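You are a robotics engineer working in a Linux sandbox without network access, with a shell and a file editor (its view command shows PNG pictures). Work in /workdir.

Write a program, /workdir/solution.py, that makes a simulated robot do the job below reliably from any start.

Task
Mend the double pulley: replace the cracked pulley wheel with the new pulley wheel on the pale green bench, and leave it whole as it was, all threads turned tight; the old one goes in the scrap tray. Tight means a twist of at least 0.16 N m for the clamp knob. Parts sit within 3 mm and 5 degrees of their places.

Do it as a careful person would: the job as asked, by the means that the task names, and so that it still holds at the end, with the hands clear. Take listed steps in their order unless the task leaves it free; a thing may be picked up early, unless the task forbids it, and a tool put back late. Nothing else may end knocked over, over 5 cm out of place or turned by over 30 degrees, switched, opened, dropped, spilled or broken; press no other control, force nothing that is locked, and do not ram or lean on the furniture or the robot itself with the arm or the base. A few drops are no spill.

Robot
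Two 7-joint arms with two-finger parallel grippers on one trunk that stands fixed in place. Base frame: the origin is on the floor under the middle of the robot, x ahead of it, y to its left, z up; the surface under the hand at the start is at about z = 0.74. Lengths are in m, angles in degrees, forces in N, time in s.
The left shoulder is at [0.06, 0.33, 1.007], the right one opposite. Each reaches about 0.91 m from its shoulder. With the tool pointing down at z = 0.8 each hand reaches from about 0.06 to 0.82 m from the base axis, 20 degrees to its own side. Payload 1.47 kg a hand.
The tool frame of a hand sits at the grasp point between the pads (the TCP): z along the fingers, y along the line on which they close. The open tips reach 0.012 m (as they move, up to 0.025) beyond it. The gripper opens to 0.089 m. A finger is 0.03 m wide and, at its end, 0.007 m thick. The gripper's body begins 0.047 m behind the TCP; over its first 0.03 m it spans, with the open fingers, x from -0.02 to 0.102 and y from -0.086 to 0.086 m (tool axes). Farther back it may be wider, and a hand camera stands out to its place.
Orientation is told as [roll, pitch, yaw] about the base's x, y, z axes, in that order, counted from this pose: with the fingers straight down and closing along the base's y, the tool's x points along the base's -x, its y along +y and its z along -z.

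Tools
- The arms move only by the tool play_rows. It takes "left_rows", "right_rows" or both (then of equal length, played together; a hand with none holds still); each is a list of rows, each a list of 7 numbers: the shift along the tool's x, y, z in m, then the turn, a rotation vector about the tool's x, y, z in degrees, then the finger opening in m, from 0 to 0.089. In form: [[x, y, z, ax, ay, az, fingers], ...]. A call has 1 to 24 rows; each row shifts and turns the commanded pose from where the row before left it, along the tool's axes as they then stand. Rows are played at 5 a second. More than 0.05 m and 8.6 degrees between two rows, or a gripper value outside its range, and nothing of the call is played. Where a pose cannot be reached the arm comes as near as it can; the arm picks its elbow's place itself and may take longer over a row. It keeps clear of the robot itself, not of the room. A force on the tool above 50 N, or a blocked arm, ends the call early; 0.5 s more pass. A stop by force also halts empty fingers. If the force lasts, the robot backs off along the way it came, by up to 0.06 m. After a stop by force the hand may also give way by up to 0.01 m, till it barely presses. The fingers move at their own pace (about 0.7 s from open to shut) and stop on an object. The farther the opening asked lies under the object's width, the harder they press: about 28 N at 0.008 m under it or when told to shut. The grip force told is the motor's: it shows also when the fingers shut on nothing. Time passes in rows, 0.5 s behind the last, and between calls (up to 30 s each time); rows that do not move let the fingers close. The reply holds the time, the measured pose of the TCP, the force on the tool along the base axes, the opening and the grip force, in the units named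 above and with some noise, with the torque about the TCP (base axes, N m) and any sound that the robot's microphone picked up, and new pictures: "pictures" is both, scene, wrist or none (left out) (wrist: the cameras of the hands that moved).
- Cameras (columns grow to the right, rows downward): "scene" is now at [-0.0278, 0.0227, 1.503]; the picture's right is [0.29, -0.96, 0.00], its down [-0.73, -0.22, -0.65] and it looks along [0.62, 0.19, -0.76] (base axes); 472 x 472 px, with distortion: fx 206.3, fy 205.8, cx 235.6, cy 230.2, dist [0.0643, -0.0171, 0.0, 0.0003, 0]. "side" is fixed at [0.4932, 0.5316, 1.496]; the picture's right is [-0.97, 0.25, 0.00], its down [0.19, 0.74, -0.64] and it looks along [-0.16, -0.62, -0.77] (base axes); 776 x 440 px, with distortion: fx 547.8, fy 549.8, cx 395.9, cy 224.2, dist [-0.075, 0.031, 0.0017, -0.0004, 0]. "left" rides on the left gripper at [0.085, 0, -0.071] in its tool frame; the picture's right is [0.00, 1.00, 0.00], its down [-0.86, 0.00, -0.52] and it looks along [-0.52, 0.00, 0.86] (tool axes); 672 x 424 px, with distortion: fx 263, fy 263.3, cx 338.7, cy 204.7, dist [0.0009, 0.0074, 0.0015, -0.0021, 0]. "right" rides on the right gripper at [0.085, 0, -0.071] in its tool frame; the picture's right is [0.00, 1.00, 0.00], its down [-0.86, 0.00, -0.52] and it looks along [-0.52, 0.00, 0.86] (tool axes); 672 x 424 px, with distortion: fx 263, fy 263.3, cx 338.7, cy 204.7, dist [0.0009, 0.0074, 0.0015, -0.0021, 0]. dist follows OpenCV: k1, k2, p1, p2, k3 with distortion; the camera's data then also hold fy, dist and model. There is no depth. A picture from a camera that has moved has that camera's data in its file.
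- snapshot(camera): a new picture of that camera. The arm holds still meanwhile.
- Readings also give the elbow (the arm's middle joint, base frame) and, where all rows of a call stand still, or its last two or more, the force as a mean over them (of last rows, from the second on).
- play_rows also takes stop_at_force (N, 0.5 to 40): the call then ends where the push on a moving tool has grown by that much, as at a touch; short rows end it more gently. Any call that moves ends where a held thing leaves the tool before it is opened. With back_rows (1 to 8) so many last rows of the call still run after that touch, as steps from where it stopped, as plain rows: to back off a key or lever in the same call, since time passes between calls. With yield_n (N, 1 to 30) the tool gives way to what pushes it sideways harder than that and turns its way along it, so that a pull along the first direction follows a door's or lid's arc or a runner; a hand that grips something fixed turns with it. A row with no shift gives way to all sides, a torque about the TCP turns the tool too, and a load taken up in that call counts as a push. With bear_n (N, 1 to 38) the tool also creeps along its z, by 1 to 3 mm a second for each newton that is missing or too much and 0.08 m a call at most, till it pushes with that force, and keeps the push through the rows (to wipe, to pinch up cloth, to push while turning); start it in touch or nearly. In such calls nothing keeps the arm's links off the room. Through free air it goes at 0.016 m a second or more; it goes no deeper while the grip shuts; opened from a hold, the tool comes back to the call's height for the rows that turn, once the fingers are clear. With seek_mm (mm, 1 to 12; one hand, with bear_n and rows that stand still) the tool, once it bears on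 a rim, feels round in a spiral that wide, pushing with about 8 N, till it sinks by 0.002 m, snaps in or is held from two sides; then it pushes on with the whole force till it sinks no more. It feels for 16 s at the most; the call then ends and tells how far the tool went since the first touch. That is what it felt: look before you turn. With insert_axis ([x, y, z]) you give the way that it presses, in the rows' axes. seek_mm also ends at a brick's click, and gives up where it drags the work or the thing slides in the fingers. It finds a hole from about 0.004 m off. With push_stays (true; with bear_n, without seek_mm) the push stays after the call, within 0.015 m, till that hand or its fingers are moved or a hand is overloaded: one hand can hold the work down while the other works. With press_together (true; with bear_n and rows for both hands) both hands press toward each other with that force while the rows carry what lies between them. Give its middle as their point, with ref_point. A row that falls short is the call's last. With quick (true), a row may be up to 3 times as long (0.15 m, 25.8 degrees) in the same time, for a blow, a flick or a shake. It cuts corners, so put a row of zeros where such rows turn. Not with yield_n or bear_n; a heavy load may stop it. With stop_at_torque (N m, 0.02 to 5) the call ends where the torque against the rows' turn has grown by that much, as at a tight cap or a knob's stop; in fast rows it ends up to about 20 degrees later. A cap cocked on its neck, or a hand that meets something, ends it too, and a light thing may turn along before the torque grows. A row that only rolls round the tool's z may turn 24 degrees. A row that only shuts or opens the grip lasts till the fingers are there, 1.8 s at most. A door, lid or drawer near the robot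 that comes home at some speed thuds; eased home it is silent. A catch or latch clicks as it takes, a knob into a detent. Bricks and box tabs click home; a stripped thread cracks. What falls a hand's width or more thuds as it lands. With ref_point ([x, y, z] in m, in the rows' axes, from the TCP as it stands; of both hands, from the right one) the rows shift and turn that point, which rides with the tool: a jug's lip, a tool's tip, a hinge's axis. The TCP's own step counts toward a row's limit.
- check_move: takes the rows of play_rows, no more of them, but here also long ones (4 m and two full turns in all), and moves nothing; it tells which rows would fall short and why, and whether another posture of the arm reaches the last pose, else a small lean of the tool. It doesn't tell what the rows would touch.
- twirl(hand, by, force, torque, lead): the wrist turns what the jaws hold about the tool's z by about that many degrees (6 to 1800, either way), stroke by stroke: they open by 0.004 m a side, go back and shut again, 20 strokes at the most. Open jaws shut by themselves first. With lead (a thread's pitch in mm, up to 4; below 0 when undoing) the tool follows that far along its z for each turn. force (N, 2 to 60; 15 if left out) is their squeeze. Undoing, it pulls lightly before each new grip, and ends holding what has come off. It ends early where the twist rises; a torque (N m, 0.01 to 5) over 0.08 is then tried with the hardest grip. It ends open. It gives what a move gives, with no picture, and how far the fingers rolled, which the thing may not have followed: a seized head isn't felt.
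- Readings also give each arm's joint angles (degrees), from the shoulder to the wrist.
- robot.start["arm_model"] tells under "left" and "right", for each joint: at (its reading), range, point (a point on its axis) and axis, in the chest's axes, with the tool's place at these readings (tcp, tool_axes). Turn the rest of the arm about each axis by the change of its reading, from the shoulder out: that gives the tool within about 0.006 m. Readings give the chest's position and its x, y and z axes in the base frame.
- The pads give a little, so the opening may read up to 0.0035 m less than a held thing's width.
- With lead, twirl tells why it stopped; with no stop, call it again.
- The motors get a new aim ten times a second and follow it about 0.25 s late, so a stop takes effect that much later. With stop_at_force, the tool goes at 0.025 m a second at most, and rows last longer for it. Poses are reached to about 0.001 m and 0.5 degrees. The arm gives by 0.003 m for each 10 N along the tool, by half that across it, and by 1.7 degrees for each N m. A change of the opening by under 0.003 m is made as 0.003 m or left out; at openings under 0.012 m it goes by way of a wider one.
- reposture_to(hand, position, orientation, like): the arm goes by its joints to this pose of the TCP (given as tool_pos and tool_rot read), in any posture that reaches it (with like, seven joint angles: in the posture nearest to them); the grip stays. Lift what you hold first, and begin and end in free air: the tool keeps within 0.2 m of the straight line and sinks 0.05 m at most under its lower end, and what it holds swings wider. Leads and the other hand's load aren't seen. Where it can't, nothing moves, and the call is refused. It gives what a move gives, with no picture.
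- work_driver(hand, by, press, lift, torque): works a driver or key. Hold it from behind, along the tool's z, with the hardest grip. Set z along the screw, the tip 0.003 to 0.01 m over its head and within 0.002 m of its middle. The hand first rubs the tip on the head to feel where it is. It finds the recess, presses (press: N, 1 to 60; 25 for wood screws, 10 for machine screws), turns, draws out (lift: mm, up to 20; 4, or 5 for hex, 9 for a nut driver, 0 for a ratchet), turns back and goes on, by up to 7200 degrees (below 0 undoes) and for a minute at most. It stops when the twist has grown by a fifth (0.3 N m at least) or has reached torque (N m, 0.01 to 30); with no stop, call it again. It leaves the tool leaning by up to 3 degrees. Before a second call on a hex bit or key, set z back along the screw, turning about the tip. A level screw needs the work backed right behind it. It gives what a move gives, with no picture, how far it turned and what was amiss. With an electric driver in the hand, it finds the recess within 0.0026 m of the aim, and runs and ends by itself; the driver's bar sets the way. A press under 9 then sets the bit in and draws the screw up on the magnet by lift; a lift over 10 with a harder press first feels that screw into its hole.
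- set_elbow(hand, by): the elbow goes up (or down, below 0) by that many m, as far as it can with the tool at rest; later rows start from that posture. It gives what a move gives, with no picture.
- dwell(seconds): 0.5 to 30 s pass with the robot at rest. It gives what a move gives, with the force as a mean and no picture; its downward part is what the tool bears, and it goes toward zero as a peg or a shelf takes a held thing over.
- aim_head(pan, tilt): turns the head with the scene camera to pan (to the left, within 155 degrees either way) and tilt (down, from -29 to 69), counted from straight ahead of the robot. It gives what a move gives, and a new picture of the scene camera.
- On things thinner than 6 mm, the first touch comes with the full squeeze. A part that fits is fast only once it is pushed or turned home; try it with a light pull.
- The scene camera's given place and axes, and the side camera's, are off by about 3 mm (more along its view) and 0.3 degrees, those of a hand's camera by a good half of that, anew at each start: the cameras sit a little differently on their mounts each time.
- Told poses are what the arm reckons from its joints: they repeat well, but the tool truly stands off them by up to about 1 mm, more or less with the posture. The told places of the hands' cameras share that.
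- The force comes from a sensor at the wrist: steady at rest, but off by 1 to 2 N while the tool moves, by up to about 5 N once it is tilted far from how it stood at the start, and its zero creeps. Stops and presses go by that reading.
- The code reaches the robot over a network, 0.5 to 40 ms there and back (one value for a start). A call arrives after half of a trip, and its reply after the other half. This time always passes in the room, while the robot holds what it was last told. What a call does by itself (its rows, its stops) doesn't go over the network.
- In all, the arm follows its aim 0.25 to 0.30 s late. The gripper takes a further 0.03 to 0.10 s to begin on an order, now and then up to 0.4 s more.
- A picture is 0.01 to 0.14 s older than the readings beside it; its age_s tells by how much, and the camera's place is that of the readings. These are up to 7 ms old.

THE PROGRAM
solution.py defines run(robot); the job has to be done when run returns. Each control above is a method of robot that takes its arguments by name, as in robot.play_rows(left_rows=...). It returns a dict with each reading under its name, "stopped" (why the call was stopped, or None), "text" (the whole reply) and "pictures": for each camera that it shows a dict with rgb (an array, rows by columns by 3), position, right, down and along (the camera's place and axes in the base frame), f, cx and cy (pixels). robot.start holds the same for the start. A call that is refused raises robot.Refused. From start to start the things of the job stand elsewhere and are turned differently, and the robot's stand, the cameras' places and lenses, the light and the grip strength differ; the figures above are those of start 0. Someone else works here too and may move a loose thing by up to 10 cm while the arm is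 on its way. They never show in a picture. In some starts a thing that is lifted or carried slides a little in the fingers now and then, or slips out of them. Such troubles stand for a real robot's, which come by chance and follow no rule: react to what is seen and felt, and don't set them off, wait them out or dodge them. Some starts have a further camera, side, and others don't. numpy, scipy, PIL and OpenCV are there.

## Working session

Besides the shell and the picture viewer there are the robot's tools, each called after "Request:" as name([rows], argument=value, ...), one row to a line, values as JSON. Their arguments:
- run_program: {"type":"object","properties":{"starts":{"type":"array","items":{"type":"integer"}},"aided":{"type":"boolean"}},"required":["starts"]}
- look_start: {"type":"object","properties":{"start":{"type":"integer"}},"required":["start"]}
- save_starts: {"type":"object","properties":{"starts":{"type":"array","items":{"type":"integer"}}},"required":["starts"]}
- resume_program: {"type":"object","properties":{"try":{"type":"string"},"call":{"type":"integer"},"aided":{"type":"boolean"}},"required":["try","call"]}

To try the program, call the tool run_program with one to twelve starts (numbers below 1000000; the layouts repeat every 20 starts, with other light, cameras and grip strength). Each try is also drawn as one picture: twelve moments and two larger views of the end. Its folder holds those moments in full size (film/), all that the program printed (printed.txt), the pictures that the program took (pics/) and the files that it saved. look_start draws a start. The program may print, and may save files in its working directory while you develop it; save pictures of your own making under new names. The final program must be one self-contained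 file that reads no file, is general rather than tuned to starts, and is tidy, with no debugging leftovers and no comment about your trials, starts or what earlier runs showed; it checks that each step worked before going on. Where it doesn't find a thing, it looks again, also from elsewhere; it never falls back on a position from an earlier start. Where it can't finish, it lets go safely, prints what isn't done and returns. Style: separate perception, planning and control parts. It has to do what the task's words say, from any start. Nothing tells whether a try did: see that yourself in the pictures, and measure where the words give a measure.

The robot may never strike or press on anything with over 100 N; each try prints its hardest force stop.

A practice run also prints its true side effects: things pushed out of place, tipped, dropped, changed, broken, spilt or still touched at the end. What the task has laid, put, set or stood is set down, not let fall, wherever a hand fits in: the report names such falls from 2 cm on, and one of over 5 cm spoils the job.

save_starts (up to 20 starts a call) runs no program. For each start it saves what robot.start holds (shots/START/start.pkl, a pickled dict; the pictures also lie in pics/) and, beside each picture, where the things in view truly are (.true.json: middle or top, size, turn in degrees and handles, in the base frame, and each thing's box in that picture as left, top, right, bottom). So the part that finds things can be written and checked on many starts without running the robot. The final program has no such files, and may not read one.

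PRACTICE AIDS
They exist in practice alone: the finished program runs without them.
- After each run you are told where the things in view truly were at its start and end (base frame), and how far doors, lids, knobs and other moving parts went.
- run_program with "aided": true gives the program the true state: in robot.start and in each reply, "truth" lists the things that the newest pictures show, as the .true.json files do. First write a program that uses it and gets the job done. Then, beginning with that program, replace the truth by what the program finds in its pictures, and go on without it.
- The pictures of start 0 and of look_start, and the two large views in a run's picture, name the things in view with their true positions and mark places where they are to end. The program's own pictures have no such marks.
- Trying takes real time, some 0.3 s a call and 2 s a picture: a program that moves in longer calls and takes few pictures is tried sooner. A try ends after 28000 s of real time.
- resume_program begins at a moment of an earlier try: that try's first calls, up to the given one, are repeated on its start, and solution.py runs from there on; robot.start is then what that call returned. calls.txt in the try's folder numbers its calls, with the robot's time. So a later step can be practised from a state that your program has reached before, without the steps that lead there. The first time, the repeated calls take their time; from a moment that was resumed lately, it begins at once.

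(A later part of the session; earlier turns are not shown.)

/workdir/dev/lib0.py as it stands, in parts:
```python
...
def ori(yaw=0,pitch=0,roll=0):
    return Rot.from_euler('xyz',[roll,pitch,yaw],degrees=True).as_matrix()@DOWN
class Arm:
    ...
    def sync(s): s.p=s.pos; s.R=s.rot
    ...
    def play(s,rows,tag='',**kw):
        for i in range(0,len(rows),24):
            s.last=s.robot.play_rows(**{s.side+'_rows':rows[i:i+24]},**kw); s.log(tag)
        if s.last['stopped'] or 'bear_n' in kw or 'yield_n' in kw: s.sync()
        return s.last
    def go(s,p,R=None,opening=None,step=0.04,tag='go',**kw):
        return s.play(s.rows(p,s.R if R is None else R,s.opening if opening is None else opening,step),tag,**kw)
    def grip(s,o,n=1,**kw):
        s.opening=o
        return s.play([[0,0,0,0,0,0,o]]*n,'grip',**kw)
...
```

Request:
resume_program(try="004_start0", call=219, aided=true)

```text
start 0: the program ran to its end; ended at 630 s after 179 calls; force stops 0; side effects: none; picture: runs/005_start0/film.png
truly, at the start (base frame, m): cover plate middle [0.47, 0.08, 0.802], turned -90.0 degrees; pulley wheel middle [0.47, 0.12, 0.779], turned -90.0 degrees; pulley wheel middle [0.312, 0.143, 0.749], turned -2.0 degrees; clamp knob middle [0.47, 0.12, 0.817], turned -90.0 degrees; clamp knob middle [0.47, 0.04, 0.817], turned -90.0 degrees; cracked pulley wheel middle [0.47, 0.04, 0.779], turned -90.0 degrees; scrap tray top [0.371, -0.108, 0.744], turned -93.0 degrees; scrap tray middle [0.371, -0.108, 0.755], turned -93.0 degrees; ribbed roller middle [0.43, -0.275, 0.768], turned -90.0 degrees; smooth roller middle [0.508, -0.275, 0.768], turned -90.0 degrees; ribbed roller middle [0.352, -0.275, 0.768], turned -90.0 degrees; knobbly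 roller middle [0.43, -0.345, 0.768], turned -90.0 degrees; ribbed roller middle [0.508, -0.345, 0.768], turned -90.0 degrees; knobbly roller middle [0.352, -0.345, 0.768], turned -90.0 degrees; leaflet middle [0.657, 0.037, 0.873], turned -94.0 degrees; knobbly roller middle [0.43, -0.415, 0.768], turned -90.0 degrees
truly, at the end (base frame, m): cover plate middle [0.391, 0.08, 0.744], turned -90.0 degrees; pulley wheel middle [0.47, 0.12, 0.779], turned -90.0 degrees; brass spacer middle [0.47, 0.12, 0.793], turned -90.0 degrees; pulley wheel middle [0.47, 0.04, 0.779], turned -2.0 degrees; brass spacer middle [0.469, 0.04, 0.793], turned -96.0 degrees; clamp knob middle [0.39, 0.26, 0.75], turned 150.0 degrees; clamp knob middle [0.47, 0.04, 0.817], turned 90.0 degrees; cracked pulley wheel middle [0.371, -0.107, 0.753], turned -90.0 degrees; scrap tray top [0.371, -0.108, 0.744], turned -93.0 degrees; leaflet middle [0.657, 0.037, 0.873], turned -94.0 degrees; scrap tray middle [0.371, -0.108, 0.755], turned -93.0 degrees; knobbly roller middle [0.352, -0.345, 0.768], turned -90.0 degrees; ribbed roller middle [0.352, -0.415, 0.768], turned -90.0 degrees; ribbed roller middle [0.352, -0.275, 0.768], turned -90.0 degrees; knobbly roller middle [0.43, -0.345, 0.768], turned -90.0 degrees; knobbly roller middle [0.43, -0.415, 0.768], turned -90.0 degrees
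1.7, -0.7, 0.1] T [0.04, -0.09, 0.62] w 0.0297 26.8 mF [-0.91, -0.46, 0.04] stop  []
turn t 611.7 [0.471, 0.0408, 0.8337] [0.1, 0.0, 19.7] F [0.5, -0.7, -0.7] T [0.09, -0.11, 0.65] w 0.03 27.4 mF [0.25, -0.81, -0.54] stop  []
turn t 613.1 [0.4711, 0.0408, 0.8337] [0.1, -0.1, 17.7] F [0.2, -0.7, -0.7] T [0.05, -0.05, 0.64] w 0.0303 28.2 mF [-0.06, -0.72, -0.35] stop  []
turn t 614.5 [0.4708, 0.0406, 0.8337] [0.1, 0.3, 15.6] F [1.3, 0.0, -0.1] T [0.06, -0.15, 0.59] w 0.0309 27.4 mF [1.29, -0.16, 0.0] stop  []
turn t 615.8 [0.4704, 0.0405, 0.8337] [0.2, 0.3, 13.6] F [-0.8, -0.3, 0.3] T [0.06, -0.02, 0.58] w 0.0309 27.7 mF [-0.66, -0.02, 0.37] stop  []
turn t 617.2 [0.4707, 0.0406, 0.8336] [0.2, 0.2, 11.7] F [0.6, -0.4, -0.1] T [0.0, -0.01, 0.55] w 0.0312 28.0 mF [0.24, -0.39, -0.05] stop  []
turn t 618.6 [0.4709, 0.0406, 0.8336] [0.2, 0.2, 9.6] F [0.2, -0.3, 0.0] T [-0.02, -0.07, 0.53] w 0.0312 27.9 mF [0.07, -0.45, -0.14] stop  []
turn t 620.0 [0.4709, 0.0405, 0.8336] [0.2, 0.2, 7.4] F [-0.3, -0.2, 0.0] T [0.01, -0.07, 0.47] w 0.0315 27.3 mF [-0.35, -0.49, -0.03] stop  []
turn t 621.4 [0.4711, 0.0405, 0.8336] [0.2, 0.1, 5.6] F [-0.5, -0.2, -0.4] T [-0.04, -0.13, 0.48] w 0.0315 27.8 mF [-0.22, -0.34, -0.19] stop  []
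turn t 622.8 [0.4714, 0.0403, 0.8334] [0.1, 0.0, 3.5] F [0.6, -2.5, -0.4] T [-0.02, -0.15, 0.45] w 0.0315 27.7 mF [0.55, -2.43, -0.38] stop  []
turn t 624.2 [0.471, 0.0403, 0.8334] [0.0, 0.3, 1.3] F [0.9, -2.8, 0.0] T [0.1, -0.1, 0.38] w 0.0315 28.1 mF [0.94, -2.7, -0.19] stop  []
turn t 625.5 [0.471, 0.0402, 0.8334] [0.0, 0.2, -0.7] F [0.8, -2.4, -0.3] T [-0.01, -0.09, 0.36] w 0.0315 28.3 mF [0.74, -2.49, -0.22] stop  []
turn t 626.9 [0.4709, 0.0402, 0.8334] [-0.1, 0.1, -2.7] F [0.9, -2.3, -0.4] T [-0.04, -0.06, 0.34] w 0.0315 28.3 mF [0.81, -2.33, -0.34] stop  []
turn t 628.3 [0.4704, 0.0402, 0.8337] [0.2, 0.3, -4.7] F [0.7, -1.5, -0.2] T [-0.01, -0.05, 0.28] w 0.0315 27.7 mF [0.65, -2.12, -0.33] stop  []
KN [{'name': 'clamp knob', 'centre': [0.39, 0.26, 0.75], 'size': [0.032, 0.028, 0.021], 'yaw': 150.0, 'tilt': 0, 'foot_top_z': [0.74, 0.761]}, {'name': 'clamp knob', 'centre': [0.47, 0.04, 0.817], 'size': [0.032, 0.028, 0.021], 'yaw': 90.0, 'tilt': 0, 'foot_top_z': [0.807, 0.828]}]
grip t 629.4 [0.4706, 0.0403, 0.834] [0.2, 0.3, -5.2] F [-0.1, -0.2, 0.0] T [0.01, -0.01, 0.0] w 0.0456 0.0 mF [-0.2, -0.4, -0.62] stop  []
go t 630.3 [0.4705, 0.0404, 0.8841] [0.2, 0.2, -5.3] F [-0.6, -0.3, -0.4] T [0.01, -0.07, -0.01] w 0.0456 0.1 mF None stop  []
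```

```bash
cd /workdir; f=runs/005_start0/printed.txt; grep -E "^(STUD|PLAY|INS)" $f | sed 's/ T \[[^]]*\]//; s/ mF None//; s/(left hand).*//' | cut -c1-150; echo; grep -B12 -m1 "PLAY plate" $f | cut -c1-200; echo;  grep -E "^(turn|KN)" $f | grep -v "w 0.04" | sed "s/ F \[[^]]*\]//; s/^KN.*}, {'name': 'clamp knob',/KN/; s/'size': \[[^]]*\],//" | cut -c1-200 | head -42
```

```text
STUDTOP t 349.3 [0.4709, 0.0487, 0.844] [-0.3, 0.0, 90.0] F [0.0, -0.5, 0.0] w 0.0579 24.9 stop stopped in row 11 
INS t 354.3 [0.4695, 0.0397, 0.8255] [0.2, 0.1, 89.9] F [-0.1, -0.5, -0.7] w 0.0579 25.4 stop  []
PLAY wheel [1, 0, 0] t 356.2 [0.4704, 0.0397, 0.8254] [0.2, 0.2, 90.0] F [-0.9, -0.8, -0.5] w 0.0579 25.1 stop stopped in row 7 
PLAY wheel [-1, 0, 0] t 358.9 [0.4696, 0.0399, 0.8252] [-0.3, 0.0, 90.0] F [-0.5, -1.4, -0.6] w 0.0579 25.1 stop stopped in row 7 
PLAY wheel [0, 1, 0] t 361.3 [0.4698, 0.0398, 0.8254] [0.4, -0.3, 90.0] F [-0.5, -1.4, -0.4] w 0.0579 25.3 stop stopped in row 5 
PLAY wheel [0, -1, 0] t 364.2 [0.47, 0.0391, 0.8242] [-0.3, 0.1, 90.0] F [-0.1, 0.8, -0.4] w 0.0579 25.1 stop stopped in row 8 
INS t 369.3 [0.4699, 0.0394, 0.7923] [0.2, 0.2, 90.0] F [0.2, -0.7, 0.2] w 0.0579 25.6 stop stopped in row 19 
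INS t 385.2 [0.4701, 0.0412, 0.83] [0.0, -0.2, 90.0] F [-0.3, -0.5, -0.3] w 0.0201 19.5 stop  []
PLAY spacer [1, 0, 0] t 387.0 [0.4712, 0.0401, 0.8309] [0.0, -0.2, 90.0] F [-0.7, 0.2, 0.2] w 0.0201 19.7 stop stopped in row 6 
PLAY spacer [-1, 0, 0] t 389.6 [0.4694, 0.0404, 0.8298] [-0.2, 0.3, 90.0] F [0.4, 0.1, -0.2] w 0.0201 19.3 stop stopped in row 6 
PLAY spacer [0, 1, 0] t 392.9 [0.4699, 0.0414, 0.8296] [0.0, -0.2, 90.0] F [-0.4, -1.2, 0.0] w 0.0201 19.8 stop stopped in row 10 
PLAY spacer [0, -1, 0] t 395.3 [0.4698, 0.0403, 0.8292] [0.0, -0.2, 90.0] F [0.3, 0.7, -0.1] w 0.0201 19.4 stop stopped in row 5 
INS t 397.3 [0.4698, 0.04, 0.8305] [-0.2, 0.1, 90.0] F [-0.5, 0.1, -0.3] w 0.0201 27.8 stop stopped in row 3 
INS t 411.3 [0.4703, 0.0797, 0.8318] [0.4, 0.1, 90.1] F [-0.1, -0.4, 0.4] w 0.0243 0.1 stop  []
PLAY plate [1, 0, 0] t 414.7 [0.4744, 0.0797, 0.8317] [0.4, 0.2, 90.1] F [-0.7, -0.7, -0.1] w 0.0243 0.0 stop  []
PLAY plate [-1, 0, 0] t 418.9 [0.4662, 0.0797, 0.8318] [0.3, 0.2, 90.1] F [-0.5, -0.3, -0.1] w 0.0243 0.0 stop  []
PLAY plate [0, 1, 0] t 423.1 [0.47, 0.0839, 0.8317] [0.4, 0.1, 90.1] F [-0.3, -0.2, 0.1] w 0.0243 0.0 stop  []
PLAY plate [0, -1, 0] t 427.2 [0.4708, 0.0754, 0.8315] [0.4, 0.1, 90.1] F [-0.3, -0.8, -0.4] w 0.0243 0.1 stop  []
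INS t 430.4 [0.4696, 0.0797, 0.8146] [0.4, 0.1, 90.1] F [-0.3, -0.4, -0.1] w 0.0243 0.1 stop  []
INS t 446.7 [0.4708, 0.04, 0.8538] [0.3, 0.1, 89.9] F [-0.9, -0.2, 0.3] w 0.0276 25.0 stop stopped in row 11 
PLAY knob [1, 0, 0] t 450.9 [0.4736, 0.0398, 0.8559] [-0.2, 0.0, 89.9] F [-0.4, -0.3, -0.5] w 0.0276 25.2 stop  []
PLAY knob [-1, 0, 0] t 455.1 [0.4654, 0.0395, 0.8551] [-0.2, 0.0, 89.9] F [-0.4, -0.3, -0.5] w 0.0276 24.8 stop  []
PLAY knob [0, 1, 0] t 459.3 [0.4695, 0.0432, 0.8559] [-0.2, 0.0, 89.9] F [-0.2, -0.2, -0.5] w 0.0276 25.0 stop  []
PLAY knob [0, -1, 0] t 463.5 [0.4698, 0.0353, 0.8556] [-0.2, 0.0, 89.9] F [-0.3, 0.0, -0.2] w 0.0276 24.8 stop  []

go t 396.1 [0.4699, 0.0396, 0.8306] [-0.1, 0.2, 90.0] F [-0.6, 0.8, 0.2] T [0.05, -0.04, 0.0] w 0.0201 19.8 mF None stop  []
INS t 397.3 [0.4698, 0.04, 0.8305] [-0.2, 0.1, 90.0] F [-0.5, 0.1, -0.3] T [-0.01, -0.08, 0.0] w 0.0201 27.8 mF None stop stopped in row 3 (left hand): the force on the tool changed by as much as was 
grip t 398.3 [0.4701, 0.04, 0.8304] [0.3, 0.2, 90.0] F [-0.3, -0.4, -0.3] T [0.05, -0.03, -0.01] w 0.0348 0.0 mF [-0.27, -0.22, -0.21] stop  []
go t 399.1 [0.4708, 0.0403, 0.8696] [0.2, 0.2, 90.1] F [-0.2, -0.1, 0.6] T [0.02, -0.03, 0.0] w 0.0348 0.1 mF None stop  []
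go t 400.3 [0.3913, 0.0803, 0.8692] [0.1, 0.3, 90.1] F [0.1, -0.5, -0.2] T [0.07, 0.0, 0.0] w 0.0501 0.1 mF None stop  []
go t 401.5 [0.3908, 0.0789, 0.7758] [0.3, 0.2, 90.1] F [-0.5, -0.6, -0.6] T [0.08, -0.07, 0.0] w 0.0501 0.0 mF None stop  []
go t 402.3 [0.3946, 0.0787, 0.7718] [-0.9, 0.3, 90.3] F [0.1, 2.3, 13.9] T [0.1, -0.55, 0.07] w 0.0513 3.0 mF None stop  []
grip t 403.5 [0.3991, 0.079, 0.7742] [-1.7, 0.3, 90.2] F [6.2, 3.3, 17.8] T [0.09, -0.56, 0.08] w 0.0261 3.5 mF [5.0, 2.84, 16.3] stop  []
go t 404.8 [0.3914, 0.0791, 0.8699] [0.2, 0.3, 90.1] F [-0.1, -0.9, -0.3] T [0.12, -0.02, 0.0] w 0.0243 0.0 mF None stop  []
go t 406.7 [0.4694, 0.0788, 0.8695] [0.4, 0.2, 90.1] F [-0.6, -0.5, -0.1] T [0.05, -0.07, -0.01] w 0.0243 0.0 mF None stop  []
go t 408.3 [0.4707, 0.0803, 0.8546] [0.3, 0.2, 90.1] F [-0.6, -0.7, 0.1] T [0.1, -0.08, 0.0] w 0.0243 0.0 mF None stop  []
INS t 411.3 [0.4703, 0.0797, 0.8318] [0.4, 0.1, 90.1] F [-0.1, -0.4, 0.4] T [0.06, -0.01, 0.01] w 0.0243 0.1 mF None stop  []
PLAY plate [1, 0, 0] t 414.7 [0.4744, 0.0797, 0.8317] [0.4, 0.2, 90.1] F [-0.7, -0.7, -0.1] T [0.1, -0.1, 0.0] w 0.0243 0.0 mF None stop  []

turn t 467.4 [0.4701, 0.0396, 0.8532] [0.1, 0.1, -150.1] T [0.11, -0.08, 0.0] w 0.0276 24.6 mF [-0.41, 0.17, 0.12] stop  []
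turn t 471.0 [0.4699, 0.0395, 0.8512] [0.0, -0.1, 30.0] T [0.17, -0.07, 0.0] w 0.0276 25.1 mF None stop  []
KN 'centre': [0.47, 0.039, 0.829],  'yaw': 90.0, 'tilt': 1, 'foot_top_z': [0.818, 0.84]}]
turn t 480.6 [0.4706, 0.0407, 0.8513] [0.1, 0.0, 30.1] T [0.05, -0.05, 0.04] w 0.0276 20.1 mF None stop  []
KN 'centre': [0.47, 0.04, 0.824],  'yaw': -90.0, 'tilt': 0, 'foot_top_z': [0.813, 0.834]}]
turn t 490.8 [0.4703, 0.0407, 0.8492] [0.0, 0.1, 30.1] T [0.06, 0.06, 0.03] w 0.0276 25.2 mF None stop  []
KN 'centre': [0.47, 0.04, 0.823],  'yaw': 90.0, 'tilt': 0, 'foot_top_z': [0.813, 0.834]}]
turn t 501.1 [0.4707, 0.0409, 0.848] [0.2, 0.0, 30.3] T [0.32, 0.14, 0.03] w 0.0276 24.5 mF None stop  []
KN 'centre': [0.47, 0.04, 0.823],  'yaw': -90.0, 'tilt': 0, 'foot_top_z': [0.812, 0.833]}]
turn t 511.6 [0.4709, 0.0407, 0.8463] [0.2, -0.1, 30.3] T [0.12, 0.03, 0.02] w 0.0276 25.0 mF None stop  []
KN 'centre': [0.47, 0.04, 0.822],  'yaw': 90.0, 'tilt': 0, 'foot_top_z': [0.811, 0.833]}]
turn t 520.8 [0.4706, 0.0404, 0.8452] [0.1, 0.1, 30.2] T [0.05, -0.04, 0.03] w 0.0276 24.7 mF None stop  []
KN 'centre': [0.47, 0.04, 0.821],  'yaw': -90.0, 'tilt': 0, 'foot_top_z': [0.811, 0.832]}]
turn t 532.4 [0.4706, 0.0408, 0.8424] [0.0, -0.2, 30.4] T [-0.02, -0.02, 0.02] w 0.0276 24.9 mF None stop  []
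KN 'centre': [0.47, 0.04, 0.821],  'yaw': 90.0, 'tilt': 0, 'foot_top_z': [0.81, 0.831]}]
turn t 543.1 [0.4707, 0.0407, 0.8415] [0.0, 0.0, 30.0] T [0.07, -0.01, 0.03] w 0.0276 24.7 mF None stop  []
KN 'centre': [0.47, 0.04, 0.82],  'yaw': -90.0, 'tilt': 0, 'foot_top_z': [0.81, 0.831]}]
turn t 553.0 [0.4704, 0.0406, 0.8404] [0.1, 0.1, 30.1] T [0.11, -0.02, 0.02] w 0.0276 24.6 mF None stop  []
KN 'centre': [0.47, 0.04, 0.819],  'yaw': 90.0, 'tilt': 0, 'foot_top_z': [0.809, 0.83]}]
turn t 563.3 [0.4702, 0.0404, 0.8387] [0.3, -0.2, 30.2] T [0.07, 0.01, 0.03] w 0.0276 22.5 mF None stop  []
KN 'centre': [0.47, 0.04, 0.819],  'yaw': -90.0, 'tilt': 0, 'foot_top_z': [0.808, 0.829]}]
turn t 572.7 [0.4708, 0.0405, 0.8367] [0.3, 0.0, 29.8] T [0.02, -0.03, 0.03] w 0.0276 22.2 mF None stop  []
KN 'centre': [0.47, 0.04, 0.818],  'yaw': 89.0, 'tilt': 0, 'foot_top_z': [0.808, 0.829]}]
turn t 582.6 [0.4709, 0.0408, 0.8352] [0.1, -0.1, 30.3] T [0.13, 0.0, 0.03] w 0.0276 21.9 mF None stop  []
KN 'centre': [0.47, 0.04, 0.818],  'yaw': -90.0, 'tilt': 0, 'foot_top_z': [0.807, 0.828]}]
turn t 592.4 [0.4704, 0.0407, 0.8342] [0.3, 0.0, 44.2] T [0.04, -0.09, -0.2] w 0.0276 22.5 mF None stop stopped in row 15 (left hand): the torque grew by the amount asked; the commanded pose is  []
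KN 'centre': [0.47, 0.04, 0.817],  'yaw': 104.0, 'tilt': 0, 'foot_top_z': [0.807, 0.828]}]
turn t 595.0 [0.4704, 0.0407, 0.8342] [0.3, 0.0, 43.1] T [0.08, -0.11, 0.22] w 0.0276 21.8 mF [-0.78, -0.85, -0.15] stop  []
turn t 596.4 [0.4704, 0.0406, 0.8341] [0.4, -0.1, 41.0] T [0.1, -0.08, 0.2] w 0.0276 21.9 mF [-0.91, -1.01, -0.04] stop  []
turn t 597.8 [0.4704, 0.0406, 0.8341] [0.4, -0.2, 39.1] T [0.02, -0.12, 0.27] w 0.0276 21.0 mF [-1.02, -0.47, 0.05] stop  []
turn t 599.2 [0.4704, 0.0406, 0.8341] [0.3, -0.3, 37.0] T [0.02, -0.08, 0.23] w 0.0276 22.2 mF [-0.4, -0.15, 0.17] stop  []
turn t 600.6 [0.4704, 0.0406, 0.8341] [0.4, -0.2, 35.2] T [0.0, -0.12, 0.27] w 0.0276 22.3 mF [-0.75, 0.02, 0.18] stop  []
turn t 602.0 [0.4705, 0.0405, 0.8341] [0.4, 0.0, 33.0] T [0.06, -0.24, 0.27] w 0.0276 21.5 mF [-1.5, -0.48, -0.18] stop  []
turn t 603.4 [0.4705, 0.0405, 0.8341] [0.4, -0.2, 31.1] T [0.06, -0.09, 0.28] w 0.0276 22.2 mF [-0.94, -0.45, 0.08] stop  []
turn t 604.7 [0.4705, 0.0405, 0.834] [0.4, 0.1, 29.6] T [-0.05, -0.05, 0.5] w 0.0276 22.0 mF [-0.79, -0.54, -0.08] stop  []
turn t 606.1 [0.4709, 0.0407, 0.834] [0.3, 0.0, 27.8] T [0.07, -0.11, 0.65] w 0.0279 22.7 mF [-0.32, -0.7, -0.29] stop  []
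turn t 607.5 [0.4714, 0.0408, 0.8337] [0.3, -0.1, 26.0] T [0.1, -0.1, 0.67] w 0.0285 24.2 mF [0.3, -0.52, -0.2] stop  []
turn t 608.9 [0.4711, 0.0406, 0.8337] [0.4, 0.1, 23.9] T [0.06, -0.09, 0.62] w 0.0291 25.9 mF [1.72, -0.22, -0.35] stop  []
turn t 610.3 [0.4706, 0.0406, 0.8339] [0.5, 0.0, 21.7] T [0.04, -0.09, 0.62] w 0.0297 26.8 mF [-0.91, -0.46, 0.04] stop  []
turn t 611.7 [0.471, 0.0408, 0.8337] [0.1, 0.0, 19.7] T [0.09, -0.11, 0.65] w 0.03 27.4 mF [0.25, -0.81, -0.54] stop  []
turn t 613.1 [0.4711, 0.0408, 0.8337] [0.1, -0.1, 17.7] T [0.05, -0.05, 0.64] w 0.0303 28.2 mF [-0.06, -0.72, -0.35] stop  []
turn t 614.5 [0.4708, 0.0406, 0.8337] [0.1, 0.3, 15.6] T [0.06, -0.15, 0.59] w 0.0309 27.4 mF [1.29, -0.16, 0.0] stop  []
```

```bash
cd /workdir; cat >> dev/lib0.py <<'E'
def settle(L,p,R,n=4,tol=0.00015):
    p=np.array(p,float)
    for i in range(n):
        e=p-L.pos
        if np.linalg.norm(e[:2])<tol: break
        e[2]=0
        L.go(L.p+e*0.8,tag='settle')
E
cat dev/lib0.py > solution.py; cat >> solution.py <<'E'
def pick(L,xy,z,o,c):
    L.go([*xy,0.87],ori(90),opening=o); L.go([*xy,z+0.01]); L.go([*xy,z]); settle(L,[*xy,z],ori(90)); L.grip(c,2); print('PICKED',L.pos); L.go([*xy,0.87])
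def trials(L,name,ztouch,depth):
    for mode in ('plain','bear','seek'):
      for d in ((0,0.0007,0.0014,0.002,-0.0007,-0.0014,-0.002) if mode!='seek' else (0.0015,-0.002,0.003)):
        L.go([0.47,0.04+d,ztouch+0.012],ori(90)); L.go([0.47,0.04+d,ztouch+0.003]); settle(L,[0.47,0.04+d,0],ori(90))
        print('START',L.pos)
        tag='TRY %s %s %s'%(name,mode,d)
        if mode=='plain': L.go(L.p-[0,0,0.003+depth],step=0.001,stop_at_force=5,tag=tag)
        elif mode=='bear': L.play([[0,0,0,0,0,0,L.opening]]*5,tag,bear_n=5,yield_n=1.5)
        else: L.play([[0,0,0,0,0,0,L.opening]]*5,tag,bear_n=5,seek_mm=4)
        L.sync(); L.go([*L.p[:2],ztouch+0.012],step=0.004)
def run(robot):
    L=Arm(robot,'left'); L.opening=0.048
    for a in ([0.03,0,0],[-0.03,0,0],[0,0.03,0],[0,-0.03,0]):
        L.go(np.array([0.47,0.04,0.9])+a,ori(90))
        for z in (0.9,0.897,0.894,0.89,0.88,0.86): L.go([0.47,0.04,z],tag='DESC')
    trials(L,'wheel',0.844,0.008)
    L.go([0.47,0.04,0.85],ori(90)); settle(L,[0.47,0.04,0],ori(90)); L.play([[0,0,0,0,0,0,L.opening]]*20,'TRY final',bear_n=5,seek_mm=4)
    L.grip(0.075); L.go([0.47,0.04,0.87],ori(90))
    pick(L,(0.33,0.24),0.7665,0.035,0.012); L.go([0.47,0.04,0.87]); trials(L,'spacer',0.8465,0.008)
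    L.go([0.47,0.04,0.85],ori(90)); settle(L,[0.47,0.04,0],ori(90)); L.play([[0,0,0,0,0,0,L.opening]]*20,'TRY final',bear_n=5,seek_mm=4)
    L.grip(0.035); L.go([0.47,0.04,0.87],ori(90))
    pick(L,(0.39,0.201),0.773,0.045,0.02); L.go([0.47,0.04,0.87]); trials(L,'knob',0.853,0.009)
E
```

```text
(no output)
```

Request:
resume_program(try="004_start0", call=219, aided=true)

```text
start 0: the program ran to its end; ended at 922 s after 450 calls; force stops 0; side effects: pulley knob is still touched; picture: runs/006_start0/film.png
truly, at the start (base frame, m): cover plate middle [0.47, 0.08, 0.802], turned -90.0 degrees; pulley wheel middle [0.47, 0.12, 0.779], turned -90.0 degrees; pulley wheel middle [0.312, 0.143, 0.749], turned -2.0 degrees; clamp knob middle [0.47, 0.12, 0.817], turned -90.0 degrees; clamp knob middle [0.47, 0.04, 0.817], turned -90.0 degrees; cracked pulley wheel middle [0.47, 0.04, 0.779], turned -90.0 degrees; scrap tray top [0.371, -0.108, 0.744], turned -93.0 degrees; scrap tray middle [0.371, -0.108, 0.755], turned -93.0 degrees; ribbed roller middle [0.43, -0.275, 0.768], turned -90.0 degrees; smooth roller middle [0.508, -0.275, 0.768], turned -90.0 degrees; ribbed roller middle [0.352, -0.275, 0.768], turned -90.0 degrees; knobbly roller middle [0.43, -0.345, 0.768], turned -90.0 degrees; ribbed roller middle [0.508, -0.345, 0.768], turned -90.0 degrees; knobbly roller middle [0.352, -0.345, 0.768], turned -90.0 degrees; leaflet middle [0.657, 0.037, 0.873], turned -94.0 degrees; knobbly roller middle [0.43, -0.415, 0.768], turned -90.0 degrees
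truly, at the end (base frame, m): cover plate middle [0.391, 0.08, 0.744], turned -90.0 degrees; pulley wheel middle [0.47, 0.12, 0.779], turned -90.0 degrees; brass spacer middle [0.47, 0.12, 0.793], turned -90.0 degrees; pulley wheel middle [0.47, 0.04, 0.779], turned -2.0 degrees; brass spacer middle [0.47, 0.041, 0.793], turned -90.0 degrees; clamp knob middle [0.39, 0.26, 0.75], turned 150.0 degrees; clamp knob middle [0.463, 0.035, 0.839], turned 150.0 degrees; cracked pulley wheel middle [0.371, -0.107, 0.753], turned -90.0 degrees; scrap tray top [0.371, -0.108, 0.744], turned -93.0 degrees; leaflet middle [0.657, 0.037, 0.873], turned -94.0 degrees; scrap tray middle [0.371, -0.108, 0.755], turned -93.0 degrees; knobbly roller middle [0.352, -0.345, 0.768], turned -90.0 degrees; ribbed roller middle [0.352, -0.415, 0.768], turned -90.0 degrees; ribbed roller middle [0.352, -0.275, 0.768], turned -90.0 degrees; knobbly roller middle [0.43, -0.345, 0.768], turned -90.0 degrees; knobbly roller middle [0.43, -0.415, 0.768], turned -90.0 degrees
[0.4711, 0.0408, 0.865] [0.9, -1.0, 89.8] F [0.2, -0.1, -0.3] T [0.02, 0.04, 0.0] w 0.0276 25.1 mF None stop  []
go t 885.5 [0.4695, 0.0375, 0.8648] [-0.1, 0.0, 89.9] F [-0.1, 0.3, -0.2] T [-0.05, -0.01, 0.01] w 0.0276 24.8 mF None stop  []
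go t 886.3 [0.4698, 0.0388, 0.8556] [-0.1, 0.0, 89.8] F [0.1, 0.1, 0.0] T [-0.02, 0.02, 0.01] w 0.0276 24.8 mF None stop  []
settle t 887.1 [0.4701, 0.0377, 0.8556] [-0.1, 0.0, 89.8] F [-0.1, 0.0, 0.0] T [-0.01, -0.01, 0.01] w 0.0276 24.8 mF None stop  []
settle t 887.9 [0.47, 0.0376, 0.8556] [0.0, 0.0, 89.8] F [0.1, 0.1, -0.3] T [-0.03, 0.02, 0.01] w 0.0276 24.4 mF None stop  []
settle t 888.7 [0.4701, 0.0376, 0.8556] [0.0, 0.0, 89.8] F [-0.1, 0.0, 0.0] T [-0.01, -0.01, 0.01] w 0.0276 24.8 mF None stop  []
settle t 889.5 [0.47, 0.0387, 0.8558] [-0.1, 0.0, 89.9] F [0.1, 0.1, -0.2] T [-0.02, 0.01, 0.01] w 0.0276 25.0 mF None stop  []
START [0.47   0.0387 0.8558]
TRY knob seek -0.002 t 895.2 [0.4697, 0.0411, 0.8478] [0.2, 0.1, 89.9] F [-0.1, -1.3, 0.5] T [0.06, 0.01, 0.01] w 0.0276 24.6 mF [-0.78, 0.04, 4.08] stop stopped in row 5 (left hand): it sank and bears again, or is held from two sides; the comm ['the left tool went since the first touch: [0.0002, 0.0027, -0.0078]']
go t 896.8 [0.47, 0.0409, 0.865] [0.2, 0.1, 89.9] F [-0.1, 0.1, 0.1] T [-0.02, -0.02, 0.0] w 0.0276 24.8 mF None stop  []
go t 897.6 [0.4703, 0.0428, 0.8651] [0.2, 0.1, 89.8] F [-0.2, -0.3, -0.2] T [0.04, -0.03, 0.0] w 0.0276 24.6 mF None stop  []
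go t 898.4 [0.4704, 0.0429, 0.8556] [0.2, 0.1, 89.8] F [-0.1, -0.3, 1.0] T [-0.04, -0.02, 0.01] w 0.0276 25.1 mF None stop  []
settle t 899.2 [0.4704, 0.0432, 0.8556] [0.2, 0.1, 89.8] F [0.0, -0.2, 0.7] T [-0.03, 0.0, 0.01] w 0.0276 25.4 mF None stop  []
settle t 900.0 [0.4692, 0.0431, 0.8558] [0.2, 0.1, 89.9] F [0.3, 0.2, 0.3] T [-0.04, 0.02, 0.01] w 0.0276 25.1 mF None stop  []
settle t 900.8 [0.4704, 0.0433, 0.8555] [0.2, 0.1, 89.9] F [0.0, 0.0, 0.1] T [-0.01, 0.0, 0.01] w 0.0276 24.5 mF None stop  []
settle t 901.5 [0.4703, 0.0433, 0.8555] [0.2, 0.1, 89.9] F [-0.1, -0.3, 0.1] T [0.03, -0.04, 0.01] w 0.0276 24.4 mF None stop  []
START [0.4703 0.0433 0.8555]
TRY knob seek 0.003 t 919.9 [0.469, 0.0405, 0.8479] [-1.4, -0.4, 90.5] F [8.2, 6.3, 5.1] T [0.11, -0.19, 0.01] w 0.0276 24.6 mF [-0.34, 0.34, 4.43] stop  ['the left tool went since the first touch: [-0.0012, -0.0006, 0.0002]']
go t 921.5 [0.4626, 0.0362, 0.8623] [-0.5, -0.1, 90.0] F [-0.2, -0.3, -0.1] T [0.04, -0.02, 0.0] w 0.0276 24.6 mF None stop  []
```

```bash
cd /workdir; f=runs/006_start0/printed.txt; grep DESC $f | cut -d' ' -f4-9 | paste - - - ; grep -E "^(START|TRY|PICKED)" $f | sed 's/ T \[[^]]*\]//; s/ mF None//; s/(left hand).*asked; the c//; s/ w 0.0[0-9]* [0-9.]*//' | cut -c1-330 | awk '/^START/{printf "%s ",$0;next}{print}'; grep -c settle $f
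```

```text
[0.4704, 0.0404, 0.8997] [-0.1, 0.1, 89.9]	[0.4704, 0.0402, 0.8972] [-0.1, 0.2, 89.9]	[0.4706, 0.0401, 0.894] [-0.1, 0.1, 89.8]
[0.4705, 0.04, 0.8903] [-0.1, 0.1, 89.9]	[0.4708, 0.0397, 0.8803] [-0.1, 0.2, 89.8]	[0.4704, 0.0395, 0.8599] [-0.1, 0.2, 89.8]
[0.47, 0.0396, 0.9005] [-0.1, 0.1, 89.8]	[0.4705, 0.0403, 0.8972] [-0.1, 0.1, 89.9]	[0.4708, 0.0399, 0.8938] [-0.1, 0.1, 89.9]
[0.4709, 0.0398, 0.89] [-0.1, 0.1, 89.9]	[0.4704, 0.0395, 0.8791] [-0.1, 0.1, 89.8]	[0.4711, 0.0395, 0.8602] [-0.1, 0.1, 89.9]
[0.4701, 0.0402, 0.9001] [-0.1, 0.2, 89.9]	[0.4703, 0.0396, 0.8968] [-0.1, 0.2, 89.9]	[0.4706, 0.0394, 0.8934] [-0.1, 0.1, 89.9]
[0.4705, 0.0394, 0.8901] [-0.1, 0.1, 89.9]	[0.4707, 0.0393, 0.8806] [-0.1, 0.2, 89.8]	[0.4705, 0.0394, 0.8597] [-0.1, 0.2, 89.8]
[0.4701, 0.0396, 0.8996] [-0.1, 0.2, 89.7]	[0.4708, 0.0404, 0.8972] [-0.1, 0.2, 89.9]	[0.4707, 0.0401, 0.8937] [-0.1, 0.2, 89.9]
[0.4707, 0.0401, 0.8903] [-0.1, 0.1, 89.9]	[0.4703, 0.0399, 0.8792] [-0.1, 0.1, 89.8]	[0.4704, 0.0392, 0.86] [-0.1, 0.1, 89.9]
START [0.4695 0.04   0.847 ] TRY wheel plain 0 t 376.5 [0.4699, 0.0394, 0.8362] [-0.1, 0.1, 89.8] F [-0.5, -0.4, -0.8] stop  []
START [0.4696 0.0415 0.8471] TRY wheel plain 0.0007 t 385.8 [0.4696, 0.0411, 0.8362] [-0.1, 0.2, 90.4] F [-0.4, -0.2, -0.7] stop  []
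START [0.47   0.0414 0.8473] TRY wheel plain 0.0014 t 392.8 [0.47, 0.041, 0.8374] [0.0, -0.2, 89.8] F [0.0, -3.8, 0.4] stop  []
START [0.4706 0.0419 0.8456] TRY wheel plain 0.002 t 402.1 [0.4702, 0.041, 0.8356] [-0.1, 0.3, 89.9] F [-1.4, -3.2, 0.4] stop  []
START [0.4704 0.0392 0.8466] TRY wheel plain -0.0007 t 411.5 [0.4692, 0.039, 0.8363] [0.0, -0.4, 89.9] F [0.0, -0.4, -0.6] stop  []
START [0.4705 0.0385 0.8463] TRY wheel plain -0.0014 t 420.9 [0.4701, 0.0388, 0.8359] [-0.1, 0.1, 90.4] F [-0.4, -0.6, -0.6] stop  []
START [0.4699 0.0381 0.8463] TRY wheel plain -0.002 t 429.7 [0.4698, 0.0377, 0.8358] [-0.1, 0.1, 89.9] F [-0.2, -0.1, -0.6] stop  []
START [0.4713 0.0395 0.8463] TRY wheel bear 0 t 437.8 [0.4709, 0.0395, 0.8362] [0.5, -0.2, 89.9] F [-0.5, -0.4, -0.6] mF [-0.36, -0.59, -0.78] stop  []
START [0.4697 0.0403 0.8472] TRY wheel bear 0.0007 t 445.7 [0.4699, 0.0405, 0.836] [-0.1, 0.1, 89.9] F [-0.1, -0.4, -0.3] mF [-0.24, -0.47, -0.49] stop  []
START [0.4696 0.0417 0.847 ] TRY wheel bear 0.0014 t 453.8 [0.4693, 0.041, 0.8366] [-0.1, 0.1, 89.9] F [-0.3, -0.7, -0.6] mF [-0.19, -0.48, -0.71] stop  []
START [0.4696 0.0416 0.8465] TRY wheel bear 0.002 t 461.7 [0.4698, 0.0411, 0.8372] [-0.1, 0.2, 90.4] F [0.9, -3.3, -0.1] mF [-0.13, -1.69, -0.32] stop  []
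START [0.4697 0.0389 0.8472] TRY wheel bear -0.0007 t 469.6 [0.4698, 0.0391, 0.8372] [0.1, -0.4, 89.9] F [-0.3, -0.5, -0.5] mF [-0.27, -0.42, -0.46] stop  []
START [0.4701 0.0388 0.8472] TRY wheel bear -0.0014 t 477.5 [0.47, 0.0385, 0.8355] [-0.1, 0.1, 89.9] F [-0.7, -0.3, -0.6] mF [-0.5, -0.51, -0.76] stop  []
START [0.4699 0.0381 0.847 ] TRY wheel bear -0.002 t 483.3 [0.4699, 0.0389, 0.8367] [-0.1, 0.1, 89.9] F [-0.3, -0.3, -0.6] mF [-0.22, -0.46, -0.61] stop  []
START [0.4709 0.041  0.8472] TRY wheel seek 0.0015 t 504.3 [0.4703, 0.0395, 0.7922] [0.2, -0.3, 90.2] F [-1.0, -0.1, 0.7] mF [-0.95, -2.41, 1.55] stop stopped in row 5 (left hand): it sank and bears again, or is held from two sides; the comm ['the left tool went since the first touch: [0.0003, -0.0003, 0.0]']
START [0.4701 0.0376 0.8468] TRY wheel seek -0.002 t 520.6 [0.4698, 0.039, 0.7921] [0.1, -0.4, 90.1] F [-1.0, 0.7, 0.5] mF [-0.27, 0.18, 0.52] stop stopped in row 5 (left hand): it sank and bears again, or is held from two sides; the comm ['the left tool went since the first touch: [-0.0001, 0.0, -0.0338]']
START [0.4703 0.0427 0.8468] TRY wheel seek 0.003 t 538.1 [0.4702, 0.0389, 0.7921] [0.0, -0.1, 90.3] F [-0.3, -0.1, 0.0] mF [-0.29, -1.55, 0.57] stop stopped in row 5 (left hand): it sank and bears again, or is held from two sides; the comm ['the left tool went since the first touch: [0.0003, -0.0018, -0.0347]']
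TRY final t 559.5 [0.4701, 0.0393, 0.792] [0.1, -0.4, 89.8] F [-0.8, -0.7, 0.3] mF [-0.3, -2.15, 1.4] stop stopped in row 20 (left hand): it sank and bears again, or is held from two sides; the com ['the left tool went since the first touch: [0.0004, -0.0003, 0.0]']
PICKED [0.3303 0.2405 0.7667]
START [0.4699 0.0399 0.8489] TRY spacer plain 0 t 580.4 [0.4708, 0.0401, 0.8381] [0.1, 0.0, 89.9] F [0.1, -0.5, -0.4] stop  []
START [0.47   0.0407 0.8499] TRY spacer plain 0.0007 t 588.3 [0.4704, 0.0405, 0.8393] [0.1, 0.0, 89.9] F [-0.1, -0.1, -0.3] stop  []
START [0.4699 0.0417 0.8489] TRY spacer plain 0.0014 t 597.7 [0.4706, 0.0414, 0.8386] [-0.1, 0.0, 90.1] F [-0.1, -0.4, 0.0] stop  []
START [0.4696 0.0427 0.8496] TRY spacer plain 0.002 t 607.0 [0.4697, 0.0416, 0.8393] [-0.2, 0.1, 90.0] F [0.7, -2.8, 0.6] stop  []
START [0.4697 0.0394 0.8479] TRY spacer plain -0.0007 t 616.3 [0.47, 0.0394, 0.8375] [-0.1, 0.0, 90.1] F [-0.9, -0.4, -0.1] stop  []
START [0.4698 0.0385 0.8496] TRY spacer plain -0.0014 t 625.8 [0.4704, 0.039, 0.8389] [0.0, 0.0, 90.1] F [-0.7, -0.2, -0.2] stop  []
START [0.4697 0.0376 0.8491] TRY spacer plain -0.002 t 635.1 [0.4702, 0.0383, 0.8391] [-0.1, 0.0, 90.1] F [-0.5, 0.3, -0.3] stop  []
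START [0.47   0.0399 0.849 ] TRY spacer bear 0 t 640.7 [0.4696, 0.0397, 0.8385] [0.4, 0.1, 89.6] F [-0.6, -0.4, -0.1] mF [-0.22, -0.15, -0.18] stop  []
START [0.47   0.0405 0.8493] TRY spacer bear 0.0007 t 648.8 [0.4701, 0.0404, 0.8391] [0.0, 0.0, 90.1] F [-0.6, -0.2, -0.5] mF [-0.24, -0.19, -0.34] stop  []
START [0.4701 0.0415 0.8497] TRY spacer bear 0.0014 t 655.9 [0.47, 0.0416, 0.8388] [0.0, 0.0, 90.1] F [-0.3, -0.2, -0.3] mF [-0.47, -0.29, -0.3] stop  []
START [0.4705 0.0414 0.8493] TRY spacer bear 0.002 t 663.8 [0.4703, 0.0416, 0.8389] [-0.1, 0.0, 90.1] F [-0.2, -0.7, -0.1] mF [-0.47, -0.72, -0.11] stop  []
START [0.4697 0.0394 0.8491] TRY spacer bear -0.0007 t 671.7 [0.4693, 0.0393, 0.8387] [-0.1, 0.0, 90.1] F [-0.5, -0.3, -0.2] mF [-0.36, -0.23, -0.38] stop  []
START [0.4714 0.0382 0.849 ] TRY spacer bear -0.0014 t 679.6 [0.4698, 0.039, 0.844] [0.0, -0.1, 89.6] F [-0.7, -0.1, 0.0] mF [-0.98, 1.15, 2.57] stop  []
START [0.4704 0.0379 0.85  ] TRY spacer bear -0.002 t 687.3 [0.4693, 0.0387, 0.8431] [0.0, -0.1, 90.1] F [-0.2, 0.1, 0.2] mF [-0.99, 0.91, 2.65] stop  []
START [0.4704 0.0413 0.8503] TRY spacer seek 0.0015 t 704.1 [0.4703, 0.04, 0.814] [0.2, -0.3, 90.0] F [-1.2, 0.1, 0.5] mF [-0.99, -1.66, 2.35] stop stopped in row 5 (left hand): it sank and bears again, or is held from two sides; the comm ['the left tool went since the first touch: [0.0004, -0.0003, -0.0001]']
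START [0.4689 0.0381 0.8493] TRY spacer seek -0.002 t 717.7 [0.4693, 0.0393, 0.8139] [0.0, -0.2, 90.1] F [-0.4, 0.1, 0.4] mF [-0.3, 0.7, 1.19] stop stopped in row 5 (left hand): it sank and bears again, or is held from two sides; the comm ['the left tool went since the first touch: [-0.0003, 0.0006, -0.0162]']
START [0.4703 0.0429 0.8494] TRY spacer seek 0.003 t 731.6 [0.4703, 0.0402, 0.8141] [0.3, 0.5, 90.1] F [-0.3, -0.1, 0.7] mF [-0.53, -0.88, 1.39] stop stopped in row 5 (left hand): it sank and bears again, or is held from two sides; the comm ['the left tool went since the first touch: [0.0004, -0.0019, -0.0328]']
TRY final t 746.1 [0.4693, 0.0402, 0.814] [-0.3, 0.5, 89.8] F [0.9, -0.3, 0.3] mF [-0.19, 0.12, 1.93] stop stopped in row 20 (left hand): it sank and bears again, or is held from two sides; the com ['the left tool went since the first touch: [-0.0008, 0.0009, 0.0]']
PICKED [0.3893 0.201  0.7734]
START [0.4703 0.0398 0.8556] TRY knob plain 0 t 765.8 [0.4704, 0.04, 0.8545] [-0.1, 0.0, 89.8] F [-0.4, 0.4, -0.2] stop stopped in row 5  []
START [0.4707 0.041  0.8556] TRY knob plain 0.0007 t 775.0 [0.4702, 0.0406, 0.8472] [-0.1, 0.1, 90.3] F [-0.6, 0.0, 0.5] stop stopped in row 13 (left hand): the force on the tool changed by as much as was asked; the  []
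START [0.4692 0.0407 0.8559] TRY knob plain 0.0014 t 784.1 [0.4699, 0.0406, 0.8475] [0.3, -0.1, 89.8] F [0.0, -0.1, 0.2] stop stopped in row 12 (left hand): the force on the tool changed by as much as was asked; the  []
START [0.4696 0.042  0.8558] TRY knob plain 0.002 t 793.2 [0.4698, 0.041, 0.8475] [-0.2, 0.3, 90.2] F [1.1, -3.6, -1.0] stop stopped in row 11 (left hand): the force on the tool changed by as much as was asked; the  []
START [0.4695 0.0382 0.8558] TRY knob plain -0.0007 t 801.0 [0.4697, 0.0381, 0.8555] [-0.1, -0.4, 89.8] F [-0.5, 0.1, -0.2] stop stopped in row 5  []
START [0.4697 0.0386 0.8557] TRY knob plain -0.0014 t 808.5 [0.4699, 0.0385, 0.8554] [0.3, 0.2, 90.3] F [0.0, 0.0, 0.1] stop stopped in row 5  []
START [0.4696 0.0368 0.8558] TRY knob plain -0.002 t 816.1 [0.4698, 0.0369, 0.8554] [-0.2, 0.1, 89.8] F [-0.1, 0.1, 0.1] stop stopped in row 5  []
START [0.4703 0.04   0.8562] TRY knob bear 0 t 823.6 [0.4697, 0.0405, 0.8476] [-0.1, -0.5, 89.9] F [-2.2, 3.3, 5.7] mF [-0.75, 0.9, 1.56] stop  []
START [0.4696 0.0404 0.8533] TRY knob bear 0.0007 t 831.5 [0.47, 0.041, 0.8476] [0.2, 0.2, 90.3] F [-1.0, 2.0, 4.7] mF [-0.46, 1.41, 2.67] stop  []
START [0.4699 0.0414 0.8534] TRY knob bear 0.0014 t 837.8 [0.4699, 0.0408, 0.8477] [-0.1, 0.0, 89.8] F [-2.8, 1.4, 5.2] mF [-1.45, 0.37, 2.47] stop  []
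START [0.4694 0.0413 0.8536] TRY knob bear 0.002 t 845.9 [0.4698, 0.0411, 0.8478] [0.1, 0.1, 89.9] F [-1.9, 3.4, 9.5] mF [0.3, 0.79, 3.32] stop  []
START [0.47   0.0388 0.8557] TRY knob bear -0.0007 t 853.8 [0.47, 0.0395, 0.8557] [0.1, 0.4, 89.8] F [-0.4, -0.6, 5.8] mF [-0.3, -1.06, 4.87] stop  []
START [0.4702 0.0394 0.8524] TRY knob bear -0.0014 t 861.3 [0.4696, 0.0399, 0.8497] [-0.2, -0.4, 90.4] F [0.7, 1.1, 0.8] mF [-0.11, 2.88, 1.28] stop  []
START [0.4701 0.0379 0.8555] TRY knob bear -0.002 t 865.9 [0.47, 0.0378, 0.8555] [-0.2, 0.0, 90.0] F [-0.4, 0.8, 5.1] mF [-0.24, 0.75, 4.46] stop  []
START [0.47   0.0415 0.8539] TRY knob seek 0.0015 t 883.2 [0.4708, 0.0404, 0.8478] [1.0, -0.9, 89.8] F [0.0, 0.0, 0.6] mF [-0.29, -0.6, 4.36] stop stopped in row 5 (left hand): it sank and bears again, or is held from two sides; the comm ['the left tool went since the first touch: [0.0006, -0.0007, 0.0002]']
START [0.47   0.0387 0.8558] TRY knob seek -0.002 t 895.2 [0.4697, 0.0411, 0.8478] [0.2, 0.1, 89.9] F [-0.1, -1.3, 0.5] mF [-0.78, 0.04, 4.08] stop stopped in row 5 (left hand): it sank and bears again, or is held from two sides; the comm ['the left tool went since the first touch: [0.0002, 0.0027, -0.0078]']
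START [0.4703 0.0433 0.8555] TRY knob seek 0.003 t 919.9 [0.469, 0.0405, 0.8479] [-1.4, -0.4, 90.5] F [8.2, 6.3, 5.1] mF [-0.34, 0.34, 4.43] stop  ['the left tool went since the first touch: [-0.0012, -0.0006, 0.0002]']
198
```

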